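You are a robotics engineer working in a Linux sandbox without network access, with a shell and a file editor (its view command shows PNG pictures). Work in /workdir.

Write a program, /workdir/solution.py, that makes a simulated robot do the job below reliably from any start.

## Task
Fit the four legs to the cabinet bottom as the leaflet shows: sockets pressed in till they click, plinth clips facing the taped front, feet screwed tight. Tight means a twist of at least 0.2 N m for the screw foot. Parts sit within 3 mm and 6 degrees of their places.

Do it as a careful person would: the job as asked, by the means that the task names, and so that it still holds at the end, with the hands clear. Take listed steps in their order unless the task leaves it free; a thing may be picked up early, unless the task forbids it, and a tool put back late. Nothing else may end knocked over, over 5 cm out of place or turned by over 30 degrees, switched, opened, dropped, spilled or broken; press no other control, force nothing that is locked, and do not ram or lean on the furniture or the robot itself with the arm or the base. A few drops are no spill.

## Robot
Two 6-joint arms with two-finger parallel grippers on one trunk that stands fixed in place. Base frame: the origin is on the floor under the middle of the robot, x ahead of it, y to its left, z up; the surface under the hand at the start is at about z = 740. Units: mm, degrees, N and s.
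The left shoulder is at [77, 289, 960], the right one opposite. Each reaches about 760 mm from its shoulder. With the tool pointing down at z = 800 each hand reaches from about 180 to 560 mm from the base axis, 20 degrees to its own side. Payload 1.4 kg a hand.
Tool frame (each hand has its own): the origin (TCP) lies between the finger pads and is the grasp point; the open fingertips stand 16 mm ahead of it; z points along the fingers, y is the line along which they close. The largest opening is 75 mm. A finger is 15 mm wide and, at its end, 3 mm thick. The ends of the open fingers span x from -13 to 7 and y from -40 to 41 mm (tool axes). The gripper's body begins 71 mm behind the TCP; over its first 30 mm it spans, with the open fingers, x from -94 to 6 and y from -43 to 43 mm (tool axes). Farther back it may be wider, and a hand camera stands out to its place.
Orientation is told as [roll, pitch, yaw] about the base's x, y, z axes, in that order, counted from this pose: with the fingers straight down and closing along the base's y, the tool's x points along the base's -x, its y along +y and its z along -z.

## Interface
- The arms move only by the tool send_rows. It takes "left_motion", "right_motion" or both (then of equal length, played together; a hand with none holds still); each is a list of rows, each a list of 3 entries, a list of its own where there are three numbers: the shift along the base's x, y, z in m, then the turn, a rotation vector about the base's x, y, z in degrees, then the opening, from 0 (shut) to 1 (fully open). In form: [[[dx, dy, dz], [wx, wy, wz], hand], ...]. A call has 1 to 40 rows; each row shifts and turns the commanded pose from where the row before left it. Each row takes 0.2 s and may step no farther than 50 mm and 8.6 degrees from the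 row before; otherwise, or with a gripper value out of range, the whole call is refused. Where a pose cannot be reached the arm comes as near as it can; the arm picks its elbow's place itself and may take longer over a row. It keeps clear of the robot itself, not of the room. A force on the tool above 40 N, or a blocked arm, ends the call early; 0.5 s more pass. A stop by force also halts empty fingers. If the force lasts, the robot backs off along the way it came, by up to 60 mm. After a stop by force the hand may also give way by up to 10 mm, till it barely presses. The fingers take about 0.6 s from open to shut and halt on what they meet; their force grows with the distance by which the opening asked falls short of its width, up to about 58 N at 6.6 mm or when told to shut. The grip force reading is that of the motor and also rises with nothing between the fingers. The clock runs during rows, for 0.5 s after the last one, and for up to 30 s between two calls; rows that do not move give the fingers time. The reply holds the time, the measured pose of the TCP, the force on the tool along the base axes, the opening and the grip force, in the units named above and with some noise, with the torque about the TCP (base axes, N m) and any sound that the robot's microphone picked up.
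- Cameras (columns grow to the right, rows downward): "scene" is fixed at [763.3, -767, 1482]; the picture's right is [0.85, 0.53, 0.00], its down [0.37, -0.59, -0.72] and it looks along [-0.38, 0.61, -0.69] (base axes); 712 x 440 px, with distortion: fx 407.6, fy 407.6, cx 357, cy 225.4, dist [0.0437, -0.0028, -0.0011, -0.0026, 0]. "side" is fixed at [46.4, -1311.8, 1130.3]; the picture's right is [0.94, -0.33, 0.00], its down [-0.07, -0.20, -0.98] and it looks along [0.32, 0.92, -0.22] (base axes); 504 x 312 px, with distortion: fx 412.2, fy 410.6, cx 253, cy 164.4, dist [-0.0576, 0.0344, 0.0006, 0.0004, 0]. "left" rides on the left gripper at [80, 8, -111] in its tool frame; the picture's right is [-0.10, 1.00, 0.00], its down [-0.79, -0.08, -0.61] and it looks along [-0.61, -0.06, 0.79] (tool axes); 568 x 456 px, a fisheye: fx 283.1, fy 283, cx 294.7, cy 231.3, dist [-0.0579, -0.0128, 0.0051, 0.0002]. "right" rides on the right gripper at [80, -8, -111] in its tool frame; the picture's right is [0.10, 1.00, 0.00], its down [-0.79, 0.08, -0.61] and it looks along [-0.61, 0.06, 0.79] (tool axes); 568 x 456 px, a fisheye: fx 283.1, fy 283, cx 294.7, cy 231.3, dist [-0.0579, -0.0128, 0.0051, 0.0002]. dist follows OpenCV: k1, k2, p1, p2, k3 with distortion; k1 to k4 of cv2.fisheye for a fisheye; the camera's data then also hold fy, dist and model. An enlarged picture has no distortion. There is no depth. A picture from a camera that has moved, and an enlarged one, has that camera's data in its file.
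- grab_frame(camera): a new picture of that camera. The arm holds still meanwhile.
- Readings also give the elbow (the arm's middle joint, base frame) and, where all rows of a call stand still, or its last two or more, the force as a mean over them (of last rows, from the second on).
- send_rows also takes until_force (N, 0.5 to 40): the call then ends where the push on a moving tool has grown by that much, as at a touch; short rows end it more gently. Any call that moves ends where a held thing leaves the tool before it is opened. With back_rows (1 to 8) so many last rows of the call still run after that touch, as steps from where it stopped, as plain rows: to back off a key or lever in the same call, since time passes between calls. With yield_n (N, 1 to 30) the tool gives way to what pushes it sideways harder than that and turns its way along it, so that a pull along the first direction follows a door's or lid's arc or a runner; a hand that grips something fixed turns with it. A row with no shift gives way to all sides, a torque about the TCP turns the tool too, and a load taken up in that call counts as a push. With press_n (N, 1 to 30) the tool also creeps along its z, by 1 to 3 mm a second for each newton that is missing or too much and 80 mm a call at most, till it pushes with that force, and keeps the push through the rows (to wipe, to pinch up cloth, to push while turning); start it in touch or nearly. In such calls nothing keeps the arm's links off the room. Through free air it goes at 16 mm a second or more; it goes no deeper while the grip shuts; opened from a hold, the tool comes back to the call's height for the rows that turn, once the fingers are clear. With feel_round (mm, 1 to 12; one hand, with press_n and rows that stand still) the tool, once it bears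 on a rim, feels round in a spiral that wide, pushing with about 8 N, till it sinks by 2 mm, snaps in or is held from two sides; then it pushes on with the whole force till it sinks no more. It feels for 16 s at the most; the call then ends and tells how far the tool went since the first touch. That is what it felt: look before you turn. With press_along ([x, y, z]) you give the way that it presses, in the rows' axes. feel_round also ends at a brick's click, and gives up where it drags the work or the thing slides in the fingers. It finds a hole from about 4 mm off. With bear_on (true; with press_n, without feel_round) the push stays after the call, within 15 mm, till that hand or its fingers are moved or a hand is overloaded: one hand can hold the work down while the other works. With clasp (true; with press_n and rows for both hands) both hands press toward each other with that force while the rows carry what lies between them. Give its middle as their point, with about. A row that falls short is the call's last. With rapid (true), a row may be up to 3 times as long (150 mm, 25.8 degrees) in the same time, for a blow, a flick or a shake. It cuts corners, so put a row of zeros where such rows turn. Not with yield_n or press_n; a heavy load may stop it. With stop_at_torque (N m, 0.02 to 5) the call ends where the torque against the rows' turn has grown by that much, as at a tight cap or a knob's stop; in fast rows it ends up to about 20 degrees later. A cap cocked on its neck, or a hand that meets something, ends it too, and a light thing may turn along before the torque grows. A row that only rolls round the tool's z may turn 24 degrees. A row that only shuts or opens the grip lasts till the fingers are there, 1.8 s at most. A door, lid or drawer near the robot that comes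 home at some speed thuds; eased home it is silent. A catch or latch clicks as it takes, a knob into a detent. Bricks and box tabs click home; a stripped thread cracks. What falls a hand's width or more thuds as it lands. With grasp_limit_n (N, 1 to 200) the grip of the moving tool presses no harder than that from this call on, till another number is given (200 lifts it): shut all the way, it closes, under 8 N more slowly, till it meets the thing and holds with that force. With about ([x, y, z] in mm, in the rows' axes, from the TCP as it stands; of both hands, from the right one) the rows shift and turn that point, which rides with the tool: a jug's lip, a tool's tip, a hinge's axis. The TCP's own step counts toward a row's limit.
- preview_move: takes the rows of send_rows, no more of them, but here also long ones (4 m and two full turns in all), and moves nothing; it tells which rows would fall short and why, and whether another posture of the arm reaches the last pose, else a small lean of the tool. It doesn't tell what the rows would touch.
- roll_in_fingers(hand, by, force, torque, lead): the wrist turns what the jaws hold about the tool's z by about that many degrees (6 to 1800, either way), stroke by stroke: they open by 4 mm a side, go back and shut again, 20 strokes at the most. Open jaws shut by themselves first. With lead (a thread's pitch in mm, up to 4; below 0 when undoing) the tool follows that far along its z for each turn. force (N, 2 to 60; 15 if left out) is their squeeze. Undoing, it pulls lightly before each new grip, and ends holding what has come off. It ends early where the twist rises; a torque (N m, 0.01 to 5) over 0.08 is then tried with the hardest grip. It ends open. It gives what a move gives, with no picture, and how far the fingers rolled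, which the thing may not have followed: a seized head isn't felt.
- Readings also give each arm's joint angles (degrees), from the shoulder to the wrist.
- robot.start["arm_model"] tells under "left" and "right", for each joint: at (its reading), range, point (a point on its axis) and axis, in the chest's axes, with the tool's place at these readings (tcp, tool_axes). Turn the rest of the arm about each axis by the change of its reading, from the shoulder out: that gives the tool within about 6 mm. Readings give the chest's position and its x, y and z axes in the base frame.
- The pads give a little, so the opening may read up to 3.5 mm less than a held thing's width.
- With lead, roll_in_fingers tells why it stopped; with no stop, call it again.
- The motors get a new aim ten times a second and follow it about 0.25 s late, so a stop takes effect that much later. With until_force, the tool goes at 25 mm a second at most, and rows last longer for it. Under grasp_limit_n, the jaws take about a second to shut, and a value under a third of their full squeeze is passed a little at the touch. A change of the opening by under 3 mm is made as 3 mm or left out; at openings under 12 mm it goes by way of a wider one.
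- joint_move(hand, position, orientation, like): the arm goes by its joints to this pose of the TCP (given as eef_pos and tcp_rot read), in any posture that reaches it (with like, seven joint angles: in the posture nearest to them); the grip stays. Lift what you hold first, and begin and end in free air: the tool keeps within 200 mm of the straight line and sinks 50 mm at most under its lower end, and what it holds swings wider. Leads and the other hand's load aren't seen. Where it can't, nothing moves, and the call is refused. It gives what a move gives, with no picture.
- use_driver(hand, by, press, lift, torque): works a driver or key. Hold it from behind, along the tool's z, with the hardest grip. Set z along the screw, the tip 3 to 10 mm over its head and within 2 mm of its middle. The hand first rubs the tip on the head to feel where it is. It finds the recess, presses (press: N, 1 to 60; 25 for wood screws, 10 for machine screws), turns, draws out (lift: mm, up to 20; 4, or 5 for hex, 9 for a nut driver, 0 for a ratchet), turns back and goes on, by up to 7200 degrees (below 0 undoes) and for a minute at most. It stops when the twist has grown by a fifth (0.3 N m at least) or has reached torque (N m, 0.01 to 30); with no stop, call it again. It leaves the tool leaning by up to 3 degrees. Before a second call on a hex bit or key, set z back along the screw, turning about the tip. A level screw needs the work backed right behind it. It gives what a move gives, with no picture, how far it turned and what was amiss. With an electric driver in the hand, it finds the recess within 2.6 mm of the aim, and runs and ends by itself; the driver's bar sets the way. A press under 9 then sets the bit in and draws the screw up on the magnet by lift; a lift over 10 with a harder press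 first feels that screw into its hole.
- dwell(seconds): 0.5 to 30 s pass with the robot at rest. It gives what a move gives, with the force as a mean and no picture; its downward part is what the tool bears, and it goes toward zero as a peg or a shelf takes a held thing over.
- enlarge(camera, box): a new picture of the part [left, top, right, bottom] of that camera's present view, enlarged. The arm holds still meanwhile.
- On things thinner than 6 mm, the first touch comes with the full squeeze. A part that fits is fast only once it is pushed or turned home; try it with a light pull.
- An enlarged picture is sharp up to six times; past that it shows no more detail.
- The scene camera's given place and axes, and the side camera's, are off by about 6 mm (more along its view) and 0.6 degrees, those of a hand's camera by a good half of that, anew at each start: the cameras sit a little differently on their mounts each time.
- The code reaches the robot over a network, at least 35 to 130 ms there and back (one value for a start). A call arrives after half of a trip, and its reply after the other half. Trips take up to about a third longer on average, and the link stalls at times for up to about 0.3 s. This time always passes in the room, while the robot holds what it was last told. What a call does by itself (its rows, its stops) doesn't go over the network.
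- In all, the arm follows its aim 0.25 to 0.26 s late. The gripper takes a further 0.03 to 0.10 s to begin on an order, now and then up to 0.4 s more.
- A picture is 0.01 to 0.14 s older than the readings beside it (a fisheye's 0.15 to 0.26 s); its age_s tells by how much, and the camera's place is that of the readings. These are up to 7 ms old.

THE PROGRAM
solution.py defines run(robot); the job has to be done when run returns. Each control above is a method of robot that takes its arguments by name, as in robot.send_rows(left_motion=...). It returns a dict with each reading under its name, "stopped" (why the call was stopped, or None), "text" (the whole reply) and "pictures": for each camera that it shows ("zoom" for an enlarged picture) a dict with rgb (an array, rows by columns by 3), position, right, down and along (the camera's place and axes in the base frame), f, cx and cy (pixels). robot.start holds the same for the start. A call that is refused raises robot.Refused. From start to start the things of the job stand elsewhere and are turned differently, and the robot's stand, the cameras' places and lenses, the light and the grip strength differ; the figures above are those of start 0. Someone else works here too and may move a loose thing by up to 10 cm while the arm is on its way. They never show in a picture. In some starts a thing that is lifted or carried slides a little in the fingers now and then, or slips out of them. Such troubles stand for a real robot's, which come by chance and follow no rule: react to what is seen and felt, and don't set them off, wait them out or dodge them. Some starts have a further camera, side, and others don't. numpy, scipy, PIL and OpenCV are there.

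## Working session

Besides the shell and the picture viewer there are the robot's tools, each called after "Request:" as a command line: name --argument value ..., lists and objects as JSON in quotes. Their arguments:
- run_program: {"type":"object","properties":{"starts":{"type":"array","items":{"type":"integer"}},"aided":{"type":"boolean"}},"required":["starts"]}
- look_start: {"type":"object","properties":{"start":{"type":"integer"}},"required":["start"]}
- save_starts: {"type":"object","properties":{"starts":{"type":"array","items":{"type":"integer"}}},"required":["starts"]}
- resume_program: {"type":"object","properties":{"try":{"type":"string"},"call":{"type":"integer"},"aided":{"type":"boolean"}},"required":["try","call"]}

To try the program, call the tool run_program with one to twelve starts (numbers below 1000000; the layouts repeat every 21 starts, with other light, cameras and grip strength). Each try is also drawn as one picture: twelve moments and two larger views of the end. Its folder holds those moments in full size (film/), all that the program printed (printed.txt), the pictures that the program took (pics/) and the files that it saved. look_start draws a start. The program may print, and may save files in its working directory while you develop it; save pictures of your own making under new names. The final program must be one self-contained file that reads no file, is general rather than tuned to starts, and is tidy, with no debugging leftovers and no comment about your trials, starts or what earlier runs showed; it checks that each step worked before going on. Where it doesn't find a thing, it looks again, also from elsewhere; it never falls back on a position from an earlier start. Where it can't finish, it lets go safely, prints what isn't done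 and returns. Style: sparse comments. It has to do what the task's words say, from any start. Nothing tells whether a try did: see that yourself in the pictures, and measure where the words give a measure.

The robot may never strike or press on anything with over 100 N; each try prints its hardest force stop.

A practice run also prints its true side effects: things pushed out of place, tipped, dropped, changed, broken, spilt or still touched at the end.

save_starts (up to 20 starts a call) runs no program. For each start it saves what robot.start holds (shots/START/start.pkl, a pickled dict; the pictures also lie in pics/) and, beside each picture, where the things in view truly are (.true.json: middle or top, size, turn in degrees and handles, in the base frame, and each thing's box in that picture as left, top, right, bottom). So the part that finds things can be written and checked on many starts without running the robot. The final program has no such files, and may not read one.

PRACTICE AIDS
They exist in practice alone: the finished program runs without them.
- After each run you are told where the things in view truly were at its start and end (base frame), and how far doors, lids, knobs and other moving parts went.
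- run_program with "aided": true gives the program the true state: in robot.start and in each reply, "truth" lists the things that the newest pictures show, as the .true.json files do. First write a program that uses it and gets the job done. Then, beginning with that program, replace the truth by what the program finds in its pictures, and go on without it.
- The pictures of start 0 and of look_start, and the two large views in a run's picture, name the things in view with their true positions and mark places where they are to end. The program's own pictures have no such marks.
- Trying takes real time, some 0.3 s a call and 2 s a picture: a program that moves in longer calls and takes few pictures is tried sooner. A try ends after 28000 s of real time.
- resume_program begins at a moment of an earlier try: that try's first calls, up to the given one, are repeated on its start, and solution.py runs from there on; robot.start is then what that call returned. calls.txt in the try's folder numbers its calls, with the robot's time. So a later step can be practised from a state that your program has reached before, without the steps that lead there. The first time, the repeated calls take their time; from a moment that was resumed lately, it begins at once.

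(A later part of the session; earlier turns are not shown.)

```bash
cd /workdir && cat src/d_arm.py
```

```text
# ---------------------------------------------------------------- the arms

FULL_OPENING = 75.0
FINGERS = {side: finger_shape([side]) for side in (-1, 1)}
PALM = palm_shape()
PANEL = panel_shape()
JOINTS = [0, 1, 3, 4, 5, 6]
FINGER_POINTS = np.array([(x, y, z + 1.1) for z, edge, *faces in FINGER_SECTIONS[1:] for y in faces
                          for x in np.linspace(edge, 6, int((6 - edge) / 24) + 2)])
BODY_POINTS = np.array([*itertools.product(np.linspace(-98, 9, 5), np.linspace(-47, 47, 5), (-60,)),
                        *itertools.product((-98, -45, 9), (-47, 0, 47), (-90,)),
                        *itertools.product((15, 40, 62), (-16, 16), (-108,)),
                        *((x, y, z) for x, z in ((70, -120), (90, -102), (106, -124), (85, -139))
                          for y in (-23, 0, 23)),
                        *(circle(34, -170, 6) - 44 * EX)])
MOTOR_POINTS = np.vstack([circle(35, out, 8) for out in (55, 80, 102)])


def hand_points(opening):
    """Points on the outside of the hand, in tool axes."""
    finger = FINGER_POINTS + EY * opening / 2
    return np.vstack([finger, finger * (1, -1, 1), BODY_POINTS])


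class Chain:
    """Kinematics of one arm as its motors tell them."""

    def __init__(self, model, chest):
        self.rest = np.array(model['at'])[JOINTS] * DEG
        self.limits = np.array(model['range'])[JOINTS] * DEG
        self.points = np.array(model['point'])[JOINTS] + chest
        self.axes = unit(np.array(model['axis'])[JOINTS])
        self.screws = np.zeros((6, 4, 4))
        self.screws[:, :3] = [np.cross(a, np.c_[np.eye(3), -p], axis=0) for p, a in zip(self.points, self.axes)]
        u, _, vt = np.linalg.svd(np.array(model['tool_axes']).T)
        self.tool = frame(np.array(model['tcp']) + chest, u @ vt)
        P, A = self.points, self.axes
        wrist = P[5] + A[5] * ((P[4] - P[5]) @ A[5])
        self.wrist = apply(inv(self.tool), wrist)
        self.base = P[0]
        self.shoulder = (norm((P[1] - P[0])[:2]), P[1][2])
        self.links = (norm(P[2] - P[1]), norm(P[3] - P[2]), norm(wrist - P[3]))
        self.signs, self.zero = np.ones(6), np.zeros(6)
        at_rest = self.solve(self.tool)[0]
        self.signs = np.sign(np.diag(self.solve(self.forward(self.rest + 0.01 * np.eye(6)))[0] - at_rest))
        self.zero = self.rest - self.signs * at_rest

    def forward(self, q, joints=False):
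        """The tool's pose for a stack of joint angles, and if asked for, each joint's point and axis."""
        angles = (q - self.rest)[..., None, None]
        links = np.eye(4) + np.sin(angles) * self.screws + (1 - np.cos(angles)) * (self.screws @ self.screws)
        links = list(itertools.accumulate(np.moveaxis(links, -3, 0), np.matmul))
        M = links[-1] @ self.tool
        if not joints:
            return M
        links = np.stack(links, -3)[..., :3, :]
        return M, dot(links[..., :3], self.points[:, None]) + links[..., 3], dot(links[..., :3], self.axes[:, None])

    def solve(self, M, bend=0.0):
        """Joint angles for a stack of poses, with the elbow bent at least so far, and the reach in mm left unused."""
        x, z = M[..., :3, 0], M[..., :3, 2]
        wrist = M[..., :3, :3] @ self.wrist + M[..., :3, 3]
        d = wrist - self.base
        swing = np.arctan2(d[..., 1], d[..., 0])
        out = np.stack([np.cos(swing), np.sin(swing), 0 * swing], -1)
        across = np.cross(EZ, out)
        pitch = np.arctan2(dot(z, out), z[..., 2]) % (2 * np.pi)
        upper, fore, drop = self.links
        r = dot(d, out) - self.shoulder[0] - drop * np.sin(pitch)
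        h = wrist[..., 2] - self.shoulder[1] - drop * np.cos(pitch)
        span = np.hypot(r, h)
        elbow = np.arccos(np.clip((span ** 2 - upper ** 2 - fore ** 2) / (2 * upper * fore), -1, np.cos(bend)))
        lift = np.arctan2(r, h) - np.arctan2(fore * np.sin(elbow), upper + fore * np.cos(elbow))
        hinge = unit(np.cross(across, z))
        roll = np.arctan2(dot(np.cross(hinge, x), z), dot(hinge, x))
        yaw = np.arcsin(np.clip(dot(z, across), -1, 1))
        angles = np.stack([swing, lift, elbow, pitch - lift - elbow, yaw, roll], -1)
        return self.zero + self.signs * angles, upper + fore - span


class Arm:
    """One arm with its camera. Poses are true ones, through a calibration against the panel."""

    SPREADS = np.r_[30, 30, 8, np.array([1.0, 1.0, 5.0]) * DEG,            # base
                    0.8, 0.8, 0.8, np.full(3, 0.5 * DEG),                  # camera
                    np.array([0.1, 1.5, 1.5, 4, 3, 5]) * DEG,              # joint zeros
                    np.array([0.08, 0.08, 0.5, 0.5]) * DEG,                # sag per N m
                    np.array([0.04, 0.05, 0.05]) * DEG, 1.5, 1.5, 1.5]     # play, link lengths
    PLAY = np.array([0.14, 0.05, 0.05]) * DEG
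    STIFFNESS = np.array([80.0, 80, 80, 10, 10, 10])
    FRICTION = np.array([0.13, 0.2, 0.2, 0.24, 0.28, 0.2]) * DEG
    LOADED_FRICTION = np.array([0, 0.4, 0, 0, 0, 0]) * DEG                 # more, with the upper arm level
    LOOSE_JOINTS = [0, 4, 5]
    MARGINS = np.array([3, 3, 3, 2.5, 12, 4]) * DEG
    MOST_WRIST_TORQUE = 2.4
    MOST_STRETCH = 22.0
    OUTLINE = np.float32(hand_points(56).T)

    def __init__(self, link, name):
        self.link, self.name = link, name
        self.side = 1 if name == 'left' else -1
        self.chain = Chain(link.reply['arm_model'][name], np.array(link.reply['chest position']))
        self.camera = inv(self.reading()) @ camera_pose(link.reply['pictures'][name])
        self.forget()
        self.q = self.aim = self.command = self.chain.solve(self.reading())[0]
        self.heading, self.play = np.zeros(6), np.zeros(3)
        self.rows, self.trail = [], []
        self.opening, self.caution = FULL_OPENING, 0
        self.load = self.grasp = None

    def forget(self):
        self.errors, self.sights, self.gain = np.zeros(len(self.SPREADS)), [], np.ones(3)
        self.stretch = self.MOST_STRETCH

    def reading(self):
        reply = self.link.reply
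        R = Rotation.from_euler('xyz', reply[self.name + '_tcp_rot'], degrees=True).as_matrix()
        return frame(reply[self.name + '_eef_pos'], R @ TOOL_DOWN)

    def width(self):
        return self.link.reply[self.name + '_gripper_width']

    def twist(self):
        """The torque with which the work resists a clockwise turn."""
        return self.link.reply[self.name + '_ft_torque'][2]

    def track(self, q):
        self.play = self.play_after(q)
        self.q = q

    def play_after(self, q):
        return np.clip(self.play + (q - self.q)[self.LOOSE_JOINTS] / self.PLAY, -1, 1)

    def true_camera(self, reading, play, errors=None):
        e = self.errors if errors is None else errors
        q = self.chain.solve(reading)[0]
        M, P, A = self.chain.forward(q, True)
        weights = np.array([14, 10, 8, 9]) / 1000
        centres = np.array([(P[1] + P[2]) / 2, (P[2] + P[3]) / 2, (P[3] + P[4]) / 2, apply(M, (-30, 0, -110))])
        moments = [A[j] @ np.cross(weights[j - 1:] @ (centres[j - 1:] - P[j]), -EZ) for j in range(1, 5)]
        q = q + e[12:18]
        q[1:5] += e[18:22] * (moments - np.array([10, 5, 0, 0]))
        q[self.LOOSE_JOINTS] += (e[22:25] - self.PLAY) * play
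        stretch = frame(e[25:28] @ unit(P[2:5] - P[1:4]))
        C = stretch @ self.chain.forward(q) @ inv(M) @ reading @ self.camera @ frame(e[6:9], rot(e[9:12]))
        return self.base_error(e) @ C

    @staticmethod
    def base_error(e):
        middle = np.array([450, 0, PANEL_Z])
        return frame(middle + e[:3], rot(e[3:6])) @ frame(-middle)

    def pose(self):
        return self.true_camera(self.reading(), self.play) @ inv(self.camera)

    def reading_for(self, M, play=None):
        """What the motors have to read for the tool to be truly at M."""
        reading = self.chain.forward(self.joints_for(M)[0])
        for _ in range(3):
            now = self.play_after(self.chain.solve(reading)[0]) if play is None else play
            reading = nudge(reading, offset(self.true_camera(reading, now) @ inv(self.camera), M))
        return reading

    def joints_for(self, M):
        """Joint readings for a stack of true poses, and how far in mm each is from the arm's limits."""
        e = self.errors
        flange = inv(self.base_error(e)) @ M @ self.camera @ inv(self.camera @ frame(e[6:9], rot(e[9:12])))
        q, spare = self.chain.solve(flange, 15 * DEG)
        q = q - e[12:18]
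        return q, np.minimum(self.room(q, spare), self.room(*self.chain.solve(frame(EX * self.stretch) @ flange)))

    def room(self, q, spare):
        angles = np.minimum(q - self.chain.limits[:, 0], self.chain.limits[:, 1] - q) - self.MARGINS
        return np.minimum(spare - 6, 2 * angles.min(-1) / DEG)

    def body_gap(self, q, push=0):
        """How far the hand is commanded clear of the robot's beam and shoulders, with a downward push of so many N."""
        if push:
            M, P, A = self.chain.forward(q, True)
            q = q - push / 1000 * np.cross(A, M[..., None, :3, 3] - P)[..., 2] / self.STIFFNESS
        M = np.float32(self.chain.forward(q))
        x, y, z = np.moveaxis(M[..., :3, :3] @ self.OUTLINE + M[..., :3, 3:], -2, 0)
        return np.minimum(np.maximum(x - 179, z - 877), np.hypot(x - 60, abs(y) - 300) - 83).min(-1) - self.caution

    def motor_points(self, M):
        """Points on the motor that stands out from the wrist, for a stack of poses of the tool."""
        wrist, z = M[..., :3, :3] @ self.chain.wrist + M[..., :3, 3], M[..., :3, 2]
        axis = unit(np.cross(z, np.cross(EZ, wrist - self.chain.base)))
        return wrist[..., None, :] + MOTOR_POINTS @ np.stack([z, np.cross(axis, z), axis], -2)

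    def find_stretch(self):
        """The joints' errors cost as much reach as they shift the tool in a middling posture."""
        q = self.chain.solve(tool_pose(self.chain.base * (1, 1, 0) + (350, 0, 900), 0, 0))[0]
        self.stretch = offset(self.chain.forward(q + self.errors[12:18]), self.chain.forward(q))[0]

    def pose_at(self, q):
        e = self.errors
        return (self.base_error(e) @ self.chain.forward(q + e[12:18]) @ self.camera @ frame(e[6:9], rot(e[9:12]))
                @ inv(self.camera))

    def within_reach(self, M):
        """M, drawn toward the shoulder if the arm can't get there."""
        inward = unit((self.chain.base - M[:3, 3]) * (1, 1, 0))
        q, room = self.joints_for(np.array([frame(inward * d) @ M for d in range(0, 61, 2)]))
        return M if room[0] > -2 else self.pose_at(q[np.argmax(room > -2)])

    def held(self):
        """The load's pose in tool axes."""
        return self.camera @ self.load.pose

    def carrying(self, pose):
        """The tool's pose that brings the load to this one."""
        return pose @ inv(self.held())

    def misfit(self):
        return np.median([norm(offset(self.true_camera(reading, play), C)[:3]) for reading, play, C, _ in self.sights])

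    def calibrate(self, view, information):
        """Takes in where the camera truly was for this view."""
        spread = np.linalg.inv(information) + np.linalg.inv(slack(0.25, 0.25, 0.05, 0.05))
        self.sights.append((view.reading, view.play, view.pose, np.linalg.cholesky(np.linalg.inv(spread)).T))

        def misses(x):
            return np.concatenate([L @ offset(self.true_camera(reading, play, x * self.SPREADS), C)
                                   for reading, play, C, L in self.sights])

        x = self.errors / self.SPREADS
        for _ in range(2):
            r = misses(x)
            J = np.array([misses(x + 1e-3 * e) - r for e in np.eye(len(x))]).T * 1e3
            weight = np.ones(len(r))
            for _ in range(4):
                step = -np.linalg.solve(J.T @ (weight[:, None] * J) + np.eye(len(x)), J.T @ (weight * r) + x)
                weight = np.repeat(1 / (1 + ((r + J @ step).reshape(-1, 6) ** 2).mean(1) / 9), 6)
            x = x + step
        self.errors = x * self.SPREADS

    def find_fingers(self, views):
        """Corrects the camera's place on the hand from how the open fingers show."""
        hand = Body(finger_shape((-1, 1), FULL_OPENING), inv(self.camera))
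        for view in views:
            view.riders = [hand, Body(PALM, hand.pose)]
        fit(views, [hand], {hand: slack(6, 8, 0.05, 0.05)}, reach=8)
        self.camera = inv(hand.pose)
        for view in views:
            view.riders = self.riders()

    def riders(self):
        back = inv(self.camera)
        bodies = [Body(FINGERS[side], back @ frame((0, side * self.width() / 2, 0))) for side in (-1, 1)]
        return bodies + [Body(PALM, back)] + ([self.load] if self.load else [])

    def look(self, points=None, margin=10):
        """A new view: the whole picture, or the part with these points enlarged."""
        pose = self.true_camera(self.reading(), self.play)
        if points is None:
            picture = self.link.call('grab_frame', camera=self.name)['pictures'][self.name]
        else:
            whole = self.link.whole[self.name]
            uv = whole.pixels(apply(inv(pose), points))
            half = min(max(np.ptp(uv, axis=0).max() / 2 + margin, 48), 150)
            middle = np.clip((uv.min(0) + uv.max(0)) / 2, half, whole.size - half - 1)
            corners = np.rint(np.r_[middle - half, middle + half]).astype(int)
            picture = self.link.call('enlarge', camera=self.name, box=corners.tolist())['pictures']['zoom']
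        view = View(picture, pose, self.gain, self.riders())
        view.reading, view.play = self.reading(), self.play
        return view

    def queue(self, commands, wait=0):
        """Adds rows that command these joint angles, then rows that stand still. Nothing moves before send."""
        steps = []
        for q in commands:
            q = np.clip(q, *self.chain.limits.T)
            step = offset(self.chain.forward(self.command), self.chain.forward(q))
            count = int(max(norm(step[:3]) / 48, norm(step[3:]) / (8.4 * DEG))) + 1
            steps += [step / count] * count
            self.command = q
            self.trail.append(q)
        self.rows += [[(step[:3] / 1000).tolist(), (step[3:] / DEG).tolist(), self.opening / FULL_OPENING]
                      for step in steps + [np.zeros(6)] * wait]
        return self

    def send(self, wait=1, free=True, **options):
        """Plays the queued rows and tells whether they were stopped; free means that they end touching nothing."""
        rows, trail, stopped, short = self.queue([], wait).rows, self.trail, None, None
        self.rows, self.trail = [], []
        while rows and not (stopped or short):
            reply = self.link.call('send_rows', **{self.name + '_motion': rows[:40]}, **options)
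            reports = ' '.join(str(value) for key, value in reply.items() if 'out of reach' in key)
            stopped, short = reply['stopped'], re.search(r'row (\d+): (.*); short by ([\d.]+) mm', reports)
            rows = rows[int(short[1]) - 1 if short else 40:]
        if short:
            self.take_back(rows, float(short[3]))
            self.caution += 4 * ('body' in short[2] and self.caution < 16)
        self.aim = self.chain.solve(self.reading())[0]
        if len(trail) > 2:
            self.track(self.aim - (trail[-1] - trail[-3]))
        self.track(self.aim)
        if stopped:
            self.heading = np.zeros(6)
        if stopped or free:
            self.command = self.q + self.lag()
        if self.load and self.width() < self.grasp.width - 12:
            pose, self.load = self.pose() @ self.held(), None
            raise Lost('it slipped out of the fingers', pose)
        if free and (stopped or short):
            raise Trouble(stopped or short[2])
        return bool(stopped or short)

    def take_back(self, rows, short):
        """Takes rows that were not played out of the command; the first of them fell short by so many mm."""
        steps = np.array([np.r_[np.multiply(shift, 1000), np.multiply(turned, DEG)] for shift, turned, _ in rows])
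        steps[0] *= min(1, short / (norm(steps[0, :3]) + 1e-6))
        M = self.chain.forward(self.command)
        for step in steps[::-1]:
            M = nudge(M, -step)
        self.command = self.chain.solve(M)[0]

    def lag(self):
        """How far friction keeps each joint behind its command."""
        return self.heading * (self.FRICTION + self.LOADED_FRICTION * abs(np.sin(self.aim[1])))

    def follow(self, path, force=None, point=None, twist=0.0):
        """Queues these joint readings, leading each joint by its friction and by what a force and a twist take."""
        for q in path:
            self.heading, self.aim = np.clip(self.heading + (q - self.aim) / (0.08 * DEG), -1, 1), q
            self.queue([q + self.lag() + (0 if force is None else self.lead(q, force, point, twist))])
        return self

    def sweep(self, path):
        """Queues a smooth move through a list of joint readings."""
        path = np.array([self.aim, *path])
        dense = np.vstack([np.linspace(a, b, 3, endpoint=False) for a, b in zip(path, path[1:])] + [path[-1:]])
        poses = [self.chain.forward(q) for q in dense]
        gaps = [offset(a, b) for a, b in zip(poses, poses[1:])]
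        length = np.r_[0, np.cumsum([max(norm(g[:3]) / 42, norm(g[3:]) / (7.6 * DEG), 1e-6) for g in gaps])]
        count = int(length[-1] + 2.6)
        speed = np.minimum(1, np.minimum(np.arange(count) + 1, count - np.arange(count)) / 2.5)
        marks = np.cumsum(speed) / speed.sum() * length[-1]
        return self.follow(np.array([np.interp(marks, length, column) for column in dense.T]).T)

    def glide(self, M, speed=12.0):
        """Queues a straight move of the tool to M, at about speed mm a row."""
        here = self.pose_at(self.aim)
        for goal in [M] if self.joints_for(M)[1] > -2 else [nudge(here, offset(here, M) / 2), M]:
            start = self.chain.forward(self.aim)
            step = offset(start, self.reading_for(self.within_reach(goal)))
            count = int(max(norm(step[:3]) / speed, norm(step[3:]) / (5 * DEG))) + 1
            self.follow(self.chain.solve(np.array([nudge(start, step * (i + 1) / count) for i in range(count)]))[0])
        return self

    def jacobian(self, q, point):
        """How a point of the tool moves, and the tool turns, with each joint."""
        M, P, A = self.chain.forward(q, True)
        return np.c_[np.cross(A, apply(M, point) - P), A].T

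    def settle(self, M, point=(0, 0, 0), within=0.8, tries=4):
        """Corrects until this point of the tool is where M has it."""
        for _ in range(tries):
            now = self.pose()
            miss, twist = apply(M, point) - apply(now, point), offset(now, M)[3:]
            straight = norm(twist) < 0.8 * DEG
            if norm(miss[:2]) < within and abs(miss[2]) < 1.5 and straight:
                return
            J = self.jacobian(self.q, point)
            used, step = 3 if straight else 6, np.zeros(6)
            step[:used] = np.linalg.solve(J[:used, :used], np.r_[miss, twist][:used])
            step[abs(step) * np.linalg.norm(J[:3] + 100 * J[3:], axis=0) < 0.25] = 0
            self.follow([self.q + step * min(1, 3 * DEG / (abs(step).max() + 1e-9))]).send(2)

    def lead(self, q, force, point, twist=0.0):
        """How far the joints must be led for this point of the tool to push with a force (N) and a twist (N m).

        Where that would be too much for the wrist, the push is slanted toward the fingers' line.
        """
        J = self.jacobian(q, point)
        lever, force = J[:3, 3] / 1000, np.array(force, float)
        excess = lever @ force - np.clip(lever @ force, -self.MOST_WRIST_TORQUE, self.MOST_WRIST_TORQUE)
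        force[:2] -= excess * lever[:2] / (lever[:2] @ lever[:2] + 1e-9)
        return J.T @ np.r_[force / 1000, 0, 0, twist] / self.STIFFNESS

    def bear(self, force, point=(0, 0, 0), twist=0.0, rows=3):
        """Queues a push from where the tool stands."""
        goal = self.aim + self.lag() + self.lead(self.aim, force, point, twist)
        return self.queue(np.linspace(self.command, goal, rows + 1)[1:])

    def relax(self):
        self.heading = np.zeros(6)
        return self.bear((0, 0, 0), rows=1 + int(abs(self.command - self.aim).max() / (3 * DEG)))

    def grip(self, width):
        self.opening = width
        return self.queue([], 2)


class Link:
    """The robot, with its newest readings and the sounds heard."""

    def __init__(self, robot):
        self.robot, self.reply, self.heard = robot, robot.start, ''
        self.whole = {name: View(robot.start['pictures'][name], np.eye(4)) for name in HANDS}

    def call(self, name, **arguments):
        try:
            reply = getattr(self.robot, name)(**arguments)
        except self.robot.Refused as refusal:
            raise Trouble(f'{name} was refused: {refusal}') from refusal
        if 'left_eef_pos' in reply:
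            self.reply = reply
        self.heard += str(reply.get('heard') or '')
        return reply


# ---------------------------------------------------------------- the panel

def white_gain(rgb):
    white = np.median(rgb.reshape(-1, 3), 0) + 1e-3
    return white[1] / white


def plan_view(view, colour, points, bodies=()):
    """How well the colour fits at each of a grid of points; nan where it can't be seen."""
    uv, seen = view.project(points)
    values = view.likeness(view.colours(uv), colour)
    seen &= view.colours(uv).max(-1) > 6
    seen[seen] = ~view.hidden(points[seen], bodies, grow=2)
    return np.where(seen, values, np.nan)


def find_panel(view, near=(450, 0), within=220):
    """The panel's rough pose: a white rectangle with yellow tape along one short side."""
    cell = 5.0
    xs, ys = np.arange(100, 900, cell), np.arange(-450, 450, cell)
    grid = np.stack([*np.meshgrid(xs, ys), np.full((len(ys), len(xs)), PANEL_Z)], -1)
    yellow = np.nan_to_num(plan_view(view, 'yellow', grid)).astype(np.float32)
    white = np.nan_to_num(plan_view(view, 'white', grid) + yellow - 0.5).astype(np.float32)
    patch = np.stack(np.meshgrid(*[np.arange(-48, 49) * cell] * 2), -1)
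    best, allowed = (0, None), np.hypot(xs - near[0], ys[:, None] - near[1]) < within
    for yaw, size in itertools.product(np.arange(0, 360, 4) * DEG, (0.92, 1.0, 1.08)):
        x, y = np.moveaxis(patch @ rot(EZ * yaw)[:2, :2] / size, -1, 0)
        out = np.maximum(abs(x) - 132, abs(y) - 150)
        outline = (out < 0) * (0.3 + 0.7 * (out > -25)) - 1.0 * ((out > 3) & (out < 25))
        tape = 3.0 * ((abs(x) < 55) & (abs(y + 132) < 18))
        score = allowed * (cv2.filter2D(white, -1, np.float32(outline)) + cv2.filter2D(yellow, -1, np.float32(tape)))
        row, column = np.unravel_index(score.argmax(), score.shape)
        if score[row, column] > best[0]:
            best = (score[row, column], level(xs[column], ys[row], PANEL_Z, yaw))
    if best[1] is None:
        raise Trouble('the panel does not show')
    return best[1]


def sight_panel(view, panel, others=(), rough=False):
    """Corrects the view's pose from the panel's edges; returns the share found and the information."""
    start, best = view.pose, (0, view.pose, None)
    for reach in ((40, 20, 60) if rough else (0, 15, 40)):
        view.pose = start
        if reach:
            fit([view], [panel], {view: slack(12, 12, 4, 4)}, others, reach, 2.5)
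        information = fit([view], [panel], {view: slack(15, 15, 5, 5)}, others, 6)
        share = rate([view], panel, others)[0]
        if share > best[0]:
            best = (share, view.pose, information[view])
        if best[0] > 0.8:
            break
    view.pose = best[1]
    return best[0], best[2]


def panel_poses(arm, panel, count, clear):
    """Postures, as unlike each other as may be, from which the camera sees most of the panel."""
    rng = np.random.default_rng(0)
    middle = panel.pose[:3, 3]
    marks = apply(panel.pose, PANEL.points[::6])
    probe, options = arm.link.whole[arm.name], []
    probe.riders = arm.riders()
    for _ in range(1500):
        p = middle + rng.uniform((-220, -160, 130), (80, 160, 210)) + EY * arm.side * 70
        heading, tilt, roll = rng.uniform((-130, -25, -12), (130, 55, 12)) * DEG
        M = tool_pose(p, heading, tilt) @ turn(EX, roll)
        q, room = arm.joints_for(M)
        probe.pose = M @ arm.camera
        if room < 8 or probe.pose[2, 3] < PANEL_Z + 150 or p[0] < 300 or arm.side * p[1] < -40 or not clear(M):
            continue
        uv, seen = probe.project(marks)
        if (seen & (uv[:, 1] > 15) & ~probe.hidden(marks, ())).mean() > 0.7:
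            options.append(q)
    chosen = [arm.q]
    while options and len(chosen) <= count:
        gaps = np.linalg.norm((np.array(options)[:, None] - chosen) * (0.7, 1, 1, 1, 1, 0.6), axis=2).min(1)
        chosen.append(options.pop(int(gaps.argmax())))
    tour = [chosen.pop(0)]
    while chosen:
        tour.append(chosen.pop(int(np.argmin([abs(q - tour[-1]).max() for q in chosen]))))
    return tour[1:]
```

```bash
cd /workdir && cat src/f_plan.py
```

```text
# ---------------------------------------------------------------- grasps and plans

EYE = np.array([80.0, 0, -111])
HOVER = 45.0
NEVER = 1e6
STEP_COST = 10.0


class Grasp:
    """The tool's pose in a part's frame; only a final grasp leaves the part free to be fitted."""

    def __init__(self, pose, width, opening, final=True, cost=0.0):
        self.pose, self.width, self.opening, self.final, self.cost = pose, width, opening, final, cost
        self.points = apply(pose, hand_points(opening))

    def moved(self, pose):
        return Grasp(pose, self.width, self.opening, self.final, self.cost)


def hold(point, heading, tilt, pad=(-3, 0, 0)):
    """The tool's pose that lays this spot of the pads beside a point of the part."""
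    return tool_pose(point, heading * DEG, tilt * DEG) @ frame(-np.array(pad, float))


def tip_depth(tilt):
    """How far the fingertips reach under the point they hold."""
    points = apply(hold((0, 0, 0), 0, tilt), FINGER_POINTS)
    return -points[abs(points[:, 0]) < 40, 2].min()


def all_grasps(kind):
    """For round parts only one line of closing is listed, as they may be taken at any spin."""
    upright, steep = np.arange(-50, 61, 5), np.r_[-140:-55:5, 60:141:5]
    grasps = []

    def add(width, opening, headings, tilts, point, final=True, cost=0.0, **options):
        for heading, tilt in itertools.product(headings, tilts):
            where = point(tilt) if callable(point) else point
            grasps.append(Grasp(hold(where, heading, tilt, **options), width, opening, final, cost))

    if kind is SOCKET:
        add(38.1, 56, range(30, 360, 60), np.r_[-50:101:5], lambda tilt: (0, 0, 7 + tip_depth(tilt)))
        add(38.1, 56, range(30, 360, 60), np.r_[37:91:3], (0, 0, 22), cost=1.0, pad=(-1, 0, 7))
        add(52, 68, (90, 270), range(-180, 180, 10), (0, 0, 3), False, 2)
        add(66, 75, (0, 180), range(-180, 180, 10), (0, 0, 3), False, 4)
    elif kind is TUBE:
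        # The hexagon has to show in the camera.
        add(32, 56, [0], upright[upright >= 10], (0, 0, 62))
        add(32, 56, [0], upright[upright < 10], (0, 0, 62), cost=2)
        add(32, 56, [0], np.r_[35:66:5], (0, 0, 60), cost=0.3, pad=(-1, 0, 5))
        add(32, 56, [0], np.r_[-55:-30:5], (0, 0, 60), cost=2, pad=(-1, 0, 5))
        add(32, 56, [0], steep, (0, 0, 46), False, 0.5, pad=(-1, 0, 5))
    elif kind is CLIP:
        add(41.4, 60, (70, 90, 110, 250, 270, 290), upright, lambda tilt: (0, 0, 4 + tip_depth(tilt)))
        add(52.6, 70, (0, 180), upright, lambda tilt: (0, -5.6, 4 + tip_depth(tilt)), cost=1.5)
        add(41.4, 60, (90, 270), steep, (0, 0, 10), False, 1)
        add(52.6, 70, (0, 180), steep, (0, -5.6, 10), False, 2)
    else:
        add(57.2, 75, [0], upright, (0, 0, 41))
        add(57.2, 75, [0], steep, (0, 0, 39), False, 0.5)
        add(37.4, 56, [0], np.r_[-180:-69:10, 70:171:10], (0, 0, 8), False, 1)

    def clear(grasp):
        inside = apply(inv(grasp.pose), kind.filling)
        fingers = min(FINGERS[side].distance(inside - EY * side * grasp.width / 2).min() for side in (-1, 1))
        return fingers > -0.5 and PALM.distance(inside).min() > 4

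    return [grasp for grasp in grasps if clear(grasp)]


def all_pushes(side):
    """Ways to turn a fitted clip with the shut fingertips, clear of the foot and in plain sight.

    They bear on this side's wing of the plate, at its end or from behind, or on the other wing's face.
    """
    hand, foot = finger_shape((-1, 1)), frame(EZ * (SEAT_Z[FOOT] - SEAT_Z[CLIP]))
    tips = hand.filling(2)
    tips = tips[tips[:, 2] > -20]
    leg = [circle(r, z, 24) for r, z in ((21, 0), (21, 20), (16, 35), (18.7, 55), (18.7, 70), (28.6, 88), (28.6, 99))]
    leg = np.vstack([*leg, box(-2, 2, -32, -28, 0, 20)])
    marks = CLIP.shape.points[CLIP.shape.points[:, 1] < -15]
    contacts = [((side * 23, -30.5, 8), -side * EX, 0), ((side * 19, -27, 8), -EY, 2), ((-side * 17, -33, 8), EY, 2)]
    pushes = []
    headings, tilts, rolls = range(0, 360, 10), np.r_[-40:41:10, 45:61:5], range(-28, 29, 14)
    for (spot, way, cost), heading, tilt, roll in itertools.product(contacts, headings, tilts, rolls):
        M = tool_pose(spot, heading * DEG, tilt * DEG) @ turn(EX, roll * DEG) @ frame(-11 * EZ)
        P = apply(M, tips) - spot
        M[:3, 3] -= way * (P @ way)[(abs(P @ np.cross(EZ, way)) < 3) & (P[:, 2] < 12)].max()
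        inside, eye = apply(inv(M), leg), apply(M, EYE)
        if min(hand.distance(inside).min(), PALM.distance(inside).min() - 3) > 4:
            hidden = FOOT.shape.hides(apply(inv(foot), eye), apply(inv(foot), marks), 2)
            hidden |= hand.hides(EYE, apply(inv(M), marks))
            hidden |= TUBE.shape.hides(eye + 25 * EZ, marks + 25 * EZ)
            pushes.append(Grasp(M, 0, 0, cost=cost + 10 * hidden.mean()))
    return pushes


SEAT_Z = {SOCKET: 0.0, TUBE: 4.0, CLIP: 27.5, FOOT: 82.0}
GRASPS = {kind: all_grasps(kind) for kind in KINDS}
PUSH_GAP = 9 * DEG
ENTRY = {SOCKET: 10.0, TUBE: 23.5, CLIP: 72.5, FOOT: 18.0}      # heights over the seat at the first touch
FIRST_TWIST = 40 * DEG
PRESSES = (22, 28, 33)
FOOT_PUSH = 12


def is_round(kind):
    return kind in (TUBE, FOOT)


def seats(kind, leg, panel):
    """The poses in which a part is fitted at a leg."""
    count = kind.fold or 24
    return np.array([panel.pose @ level(*leg, SEAT_Z[kind], 2 * np.pi * i / count) for i in range(count)])


class Bench:
    """What is known of the things on the table."""

    def __init__(self):
        self.panel = self.leaflet = None
        self.loose, self.fitted = [], {}

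    def parts(self, *but):
        return [part for part in [*self.loose, *self.fitted.values()] if part not in but]

    def bodies(self, *but):
        return [self.panel] + self.parts(*but)

    def missing(self, kind):
        return kind.count - sum(part.kind is kind for part in self.parts())

    def whereabouts(self, kind):
        """Where a part of this kind is likeliest to lie."""
        return next((part for part in self.loose if part.kind is kind), self.panel).pose

    def on_panel(self):
        back = inv(self.panel.pose)
        return [part for part in self.parts() if (abs(apply(back, part.middle())[:2]) < (132, 150)).all()]

    def move_panel(self, pose):
        """Takes what is on the panel along, and tells how far its corners go."""
        change, corners = pose @ inv(self.panel.pose), apply(self.panel.pose, PANEL.corners)
        for body in [*self.on_panel(), self.panel]:
            body.pose = change @ body.pose
        return np.linalg.norm(apply(change, corners) - corners, axis=1).max()

    def seat_of(self, part, leg):
        """Of the poses that a part may have at this leg, the one nearest to its own."""
        return min(seats(part.kind, leg, self.panel), key=lambda seat: norm(seat[:3, :3] - part.pose[:3, :3]))

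    def miss(self, part, leg):
        """How far a part is from its seat: sideways, upward, in lean and in yaw."""
        step = offset(self.seat_of(part, leg), part.pose)
        return np.array([norm(step[:2]), step[2], lean_of(part.pose) / DEG, abs(step[5]) / DEG])

    def mishaps(self, part, leg):
        """Poses in which a part may have stayed on its way down a leg."""
        seat, kind = self.seat_of(part, leg), part.kind
        spins = [turn(EZ, spin * DEG) for spin in range(0, 360, 45)]
        poses = [raised(seat, ENTRY[kind] * height) @ spin for height in (0, 0.5, 1)
                 for spin in spins[:8 if kind is CLIP else 1]]
        if kind is FOOT:
            poses += [raised(seat, 14) @ spin @ turn(EX, lean * DEG) for spin in spins for lean in (20, 40)]
        return poses

    def away_from(self, pose):
        """The parts that aren't on the upright line through this pose."""
        return [part for part in self.parts() if norm(part.pose[:2, 3] - pose[:2, 3]) > 10]


class Relief:
    """A height map of what stands on the table, grown sideways by a margin."""

    CELL = 3.0
    ORIGIN = np.array([-60.0, -810.0])
    GRID = np.float32(np.stack(np.meshgrid(np.arange(-60, 960, CELL), np.arange(-810, 810, CELL), indexing='ij'), -1))

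    def __init__(self, bench, parts, margin=5, ground=None, floor=PANEL_Z + 1):
        x, y = np.moveaxis(self.GRID, -1, 0)
        heights = np.full(x.shape, floor, np.float32)
        if ground is not None:
            heights[np.hypot(x - ground[0], y - ground[1]) < 80] = min(ground[2], floor)
        if bench.panel and floor < PANEL_Z + 2:
            across, along = self.local(bench.panel.pose)
            heights[(abs(across) < 132) & (abs(along) < 150)] = PANEL_Z
        if bench.leaflet is not None:
            ahead, aside = self.local(bench.leaflet)
            slope = np.minimum(TABLE_Z + 1.8 * (ahead + 6), 1010)
            heights = np.where(abs(aside) < 216, np.maximum(heights, slope), heights)
        # The robot's beam and shoulders.
        heights[x < 175] = 880
        heights[np.hypot(x - 60, abs(y) - 300) < 70] = 1300
        for part in parts:
            points = apply(part.pose, np.r_[part.kind.filling, part.shape.points])
            np.maximum.at(heights, self.cells(points), points[:, 2])
        size = 2 * round(margin / self.CELL) + 1
        self.heights = cv2.dilate(np.float32(heights), cv2.getStructuringElement(cv2.MORPH_ELLIPSE, (size, size)))

    def local(self, pose):
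        x, y = self.GRID[:, 0, 0, None] - pose[0, 3], self.GRID[0, :, 1] - pose[1, 3]
        return x * pose[0, 0] + y * pose[1, 0], x * pose[0, 1] + y * pose[1, 1]

    def cells(self, points):
        index = np.rint((points[..., :2] - self.ORIGIN) / self.CELL).astype(int)
        return index[..., 0].clip(0, self.GRID.shape[0] - 1), index[..., 1].clip(0, self.GRID.shape[1] - 1)

    def clearance(self, points):
        """How high the lowest of each set of points is over what lies under it."""
        return (points[..., 2] - self.heights[self.cells(points)]).min(-1)


def grasp_costs(arm, poses, grasps, relief, rise=15, push=0):
    """The cost of each grasp at each pose of a part, with the hand coming straight down; NEVER where it can't be."""
    costs = np.full((len(poses), len(grasps)), NEVER, np.float32)
    holds, points = np.array([grasp.pose for grasp in grasps]), np.array([grasp.points for grasp in grasps], np.float32)
    batch = 12000 // len(grasps) + 1
    for first in range(0, len(poses), batch):
        tools = poses[first:first + batch, None] @ holds
        rows, columns = np.nonzero((tools[..., 2, 2] < -0.45) & (abs(tools[..., 2, 1]) < 0.5))
        tools = tools[rows, columns]
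        q, room = arm.joints_for(tools)
        room = np.minimum(room, arm.joints_for(frame(EZ * rise) @ tools)[1])
        rows, columns, tools, q, room = (each[room > 0] for each in (rows + first, columns, tools, q, room))
        M = np.float32(poses[rows])
        gap = relief.clearance(points[columns] @ M[:, :3, :3].transpose(0, 2, 1) + M[:, None, :3, 3])
        gap = np.minimum(gap, relief.clearance(arm.motor_points(tools)))
        near = tools[:, 0, 3] < 420
        gap[near] = np.minimum(gap[near], arm.body_gap(q[near], push))
        lean, roll = np.arccos(-tools[:, 2, 2].clip(-1, 1)), abs(tools[:, 2, 1])
        cost = 40 / (room + 8) + 4 / (gap.clip(0, 12) + 0.5) + 1.5 * lean ** 2 + 3 * roll
        costs[rows, columns] = np.where(gap > 1.5, cost, NEVER)
    return costs


def spun(kind, pose, grasps):
    """Every way to take a part at this pose, each with the number of the listed grasp that it is a turned copy of."""
    if not is_round(kind):
        return list(enumerate(grasps))
    first = np.arctan2(pose[2, 1], pose[2, 0]) if abs(pose[2, 2]) < 0.95 else 0.0
    return [(i, grasp.moved(turn(EZ, first + spin) @ grasp.pose))
            for spin in np.arange(0, 360, 15) * DEG for i, grasp in enumerate(grasps)]


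class Planner:
    """Finds the cheapest way to bring a part of one kind to a leg, by way of set-downs on the panel if need be.

    As a last resort a part is set down in the attitude of one of the given poses, and left to settle.
    """

    def __init__(self, arms, bench, kind, attitudes=()):
        self.arms, self.bench, self.panel, self.kind = arms, bench, bench.panel, kind
        self.grasps = GRASPS[kind]
        self.rests = [(rest, True) for rest in kind.rests[kind is SOCKET:2 if kind is TUBE else None]]
        if attitudes:
            slants = kind.slants + [kind.resting(pose[:3, :3]) for pose in attitudes if not is_round(kind)]
            self.rests += [(slant, False) for slant in slants]
        self.relief = self.stations = self.groups = self.steady = self.table = None
        self.onwards = {}

    def at_seat(self, arm, leg, grasps):
        """The cost of fitting with each grasp, and the seat that it takes."""
        kind, poses = self.kind, seats(self.kind, leg, self.panel)
        relief = Relief(self.bench, self.bench.away_from(poses[0]))
        costs = grasp_costs(arm, poses, grasps, relief, ENTRY[kind] + 12, PRESSES[-1] if kind is SOCKET else 8)
        if kind is FOOT:
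            costs = np.maximum(costs, grasp_costs(arm, poses @ turn(EZ, -FIRST_TWIST), grasps, relief, ENTRY[kind]))
        if kind is SOCKET:
            costs += 6 * (1 + (poses[:, None] @ np.array([grasp.pose for grasp in grasps]))[..., 2, 2])
        return costs.min(0) + [0 if grasp.final else NEVER for grasp in grasps], poses[costs.argmin(0)]

    def lay_out(self):
        """Lists the free places on the panel with every way to rest there, and what each grasp costs at each."""
        self.relief, stations, groups, steadies = Relief(self.bench, self.bench.parts()), [], [], []
        around = Relief(self.bench, self.bench.parts(), 14)
        for place in itertools.product((-90, -45, 0, 45, 90), (-105, -52, 0, 52, 105)):
            holes = np.linalg.norm(np.array(LEGS) - place, axis=1).min()
            for rest, steady in self.rests:
                on_end = is_round(self.kind) and abs(rest[2, 2]) > 0.99
                spins = np.arange(0, 360, 15 if on_end else 360 if self.kind is CLIP else 180) * DEG
                for yaw in [0.0] if on_end else np.arange(0, 360, 15) * DEG:
                    pose = self.panel.pose @ level(*place, 0, yaw) @ rest
                    points = apply(pose, self.kind.filling[::5])
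                    if holes > 40 and around.heights[around.cells(points)].max() < PANEL_Z + 2:
                        groups += [len(stations)] * len(spins)
                        steadies += [steady] * len(spins)
                        stations += [pose @ turn(EZ, spin) for spin in spins]
        self.stations, self.groups = np.array(stations).reshape(-1, 4, 4), np.array(groups, int)
        self.steady = np.array(steadies, bool)
        own = np.array([grasp.cost for grasp in self.grasps])
        self.table = {arm: grasp_costs(arm, self.stations, self.grasps, self.relief) + own for arm in self.arms}

    def onward(self, leg):
        """What the rest of the way costs from each station, and from each grasp by way of a station."""
        if leg in self.onwards:
            return self.onwards[leg]
        if self.table is None:
            self.lay_out()
        copies = spun(self.kind, np.eye(4), self.grasps)
        held = {arm: np.full(len(self.grasps), NEVER) for arm in self.arms}
        for arm in self.arms:
            np.minimum.at(held[arm], [i for i, _ in copies], self.at_seat(arm, leg, [grasp for _, grasp in copies])[0])
        for _ in range(4):
            costs = np.min([(self.table[arm] + held[arm]).min(1) for arm in self.arms], 0)
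            best = np.full(len(costs), NEVER)
            np.minimum.at(best, self.groups, costs)
            rest = best[self.groups] + STEP_COST + 3 * (abs(self.stations[:, 2, 2]) < 0.7) + 25 * ~self.steady
            by_station = {arm: (self.table[arm] + rest[:, None]).min(0, initial=NEVER) for arm in self.arms}
            held = {arm: np.minimum(held[arm], by_station[arm]) for arm in self.arms}
        self.onwards[leg] = rest, by_station
        return rest, by_station

    def ways(self, part, leg, obstacles):
        """(cost, arm, grasp) for each way to pick the part up for this leg."""
        copies = spun(self.kind, part.pose, self.grasps)
        relief = Relief(self.bench, obstacles, ground=(*part.middle()[:2], part.corners()[:, 2].min()))
        options = []
        for arm in self.arms:
            costs = grasp_costs(arm, part.pose[None], [grasp for _, grasp in copies], relief)[0]
            usable = [(cost + grasp.cost, i, grasp) for cost, (i, grasp) in zip(costs, copies) if cost < NEVER]
            if usable:
                direct = self.at_seat(arm, leg, [grasp for *_, grasp in usable])[0]
                options += [(arm, *each, fitting) for each, fitting in zip(usable, direct)]
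        if options and min(cost + fitting for _, cost, _, _, fitting in options) > 1.2 * STEP_COST:
            by_station = self.onward(leg)[1]
            options = [(arm, cost, i, grasp, min(fitting, by_station[arm][i]))
                       for arm, cost, i, grasp, fitting in options]
        return [(cost + rest, arm, grasp) for arm, cost, _, grasp, rest in options if cost + rest < NEVER]

    def destination(self, arm, grasp, leg):
        """Where to put a held part: (its pose there, whether that is the seat, whether it will stay so), or None."""
        (direct,), (seat,) = self.at_seat(arm, leg, [grasp])
        if direct < STEP_COST:
            return seat, True, True
        rest = self.onward(leg)[0]
        spin = np.arctan2(-grasp.pose[0, 1], grasp.pose[1, 1]) if is_round(self.kind) else 0.0
        poses = self.stations @ turn(EZ, -spin)
        costs = grasp_costs(arm, poses, [grasp], self.relief)[:, 0] + rest
        if min(direct, costs.min(initial=NEVER)) >= NEVER:
            return None
        if direct <= costs.min(initial=NEVER):
            return seat, True, True
        return poses[costs.argmin()], False, self.steady[costs.argmin()]

    def stroke(self, seat, preferred):
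        """How to turn a foot far in one go: (arm, grasp, first yaw, last yaw), the yaws counted from the seat's."""
        step = 5 * DEG
        poses = np.array([raised(seat, -4) @ turn(EZ, step * i) for i in range(72)])
        grasps = [grasp for grasp in self.grasps if grasp.final]
        relief, options = Relief(self.bench, self.bench.away_from(seat), 9), []
        leans = np.array([1 + grasp.pose[2, 2] for grasp in grasps])
        for arm in self.arms:
            costs = grasp_costs(arm, poses, grasps, relief, 30, FOOT_PUSH)
            for most, bonus in ((3.5, 10), (NEVER, 0)):
                runs = np.zeros(len(grasps))
                for i in range(144):
                    runs = (runs + 1) * (costs[i % 72] < most)
                    merits = np.minimum(runs, 40) + bonus + 4 * (arm is preferred) - 8 * leans
                    j = np.where(runs > 4, merits, -NEVER).argmax()
                    if runs[j] > 4:
                        options.append((merits[j], arm, grasps[j], step * i, step * (i - min(runs[j], 46) + 2)))
        if not options:
            raise Trouble('no room to turn the foot')
        return max(options, key=lambda option: option[0])[1:]

    def pushes(self, clip, leg, side):
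        """(cost, arm, push, the same drawn back and outward) for each way to turn a clip from this side."""
        pushes = all_pushes(side)
        outward = [frame(12 * unit(apply(push.pose, (-15, 0, -20)) * (1, 1, 0))) for push in pushes]
        starts = [push.moved(turn(EZ, side * PUSH_GAP) @ out @ push.pose) for push, out in zip(pushes, outward)]
        poses = np.array([clip.pose, self.bench.seat_of(clip, leg)])
        whole, others = Relief(self.bench, self.bench.parts()), Relief(self.bench, self.bench.away_from(clip.pose))
        options = []
        for arm in self.arms:
            costs = grasp_costs(arm, poses, pushes, others).max(0) + grasp_costs(arm, poses[:1], starts, whole, 30)[0]
            options += [(cost + push.cost, arm, push, start)
                        for cost, push, start in zip(costs, pushes, starts) if cost < NEVER]
        return options
```

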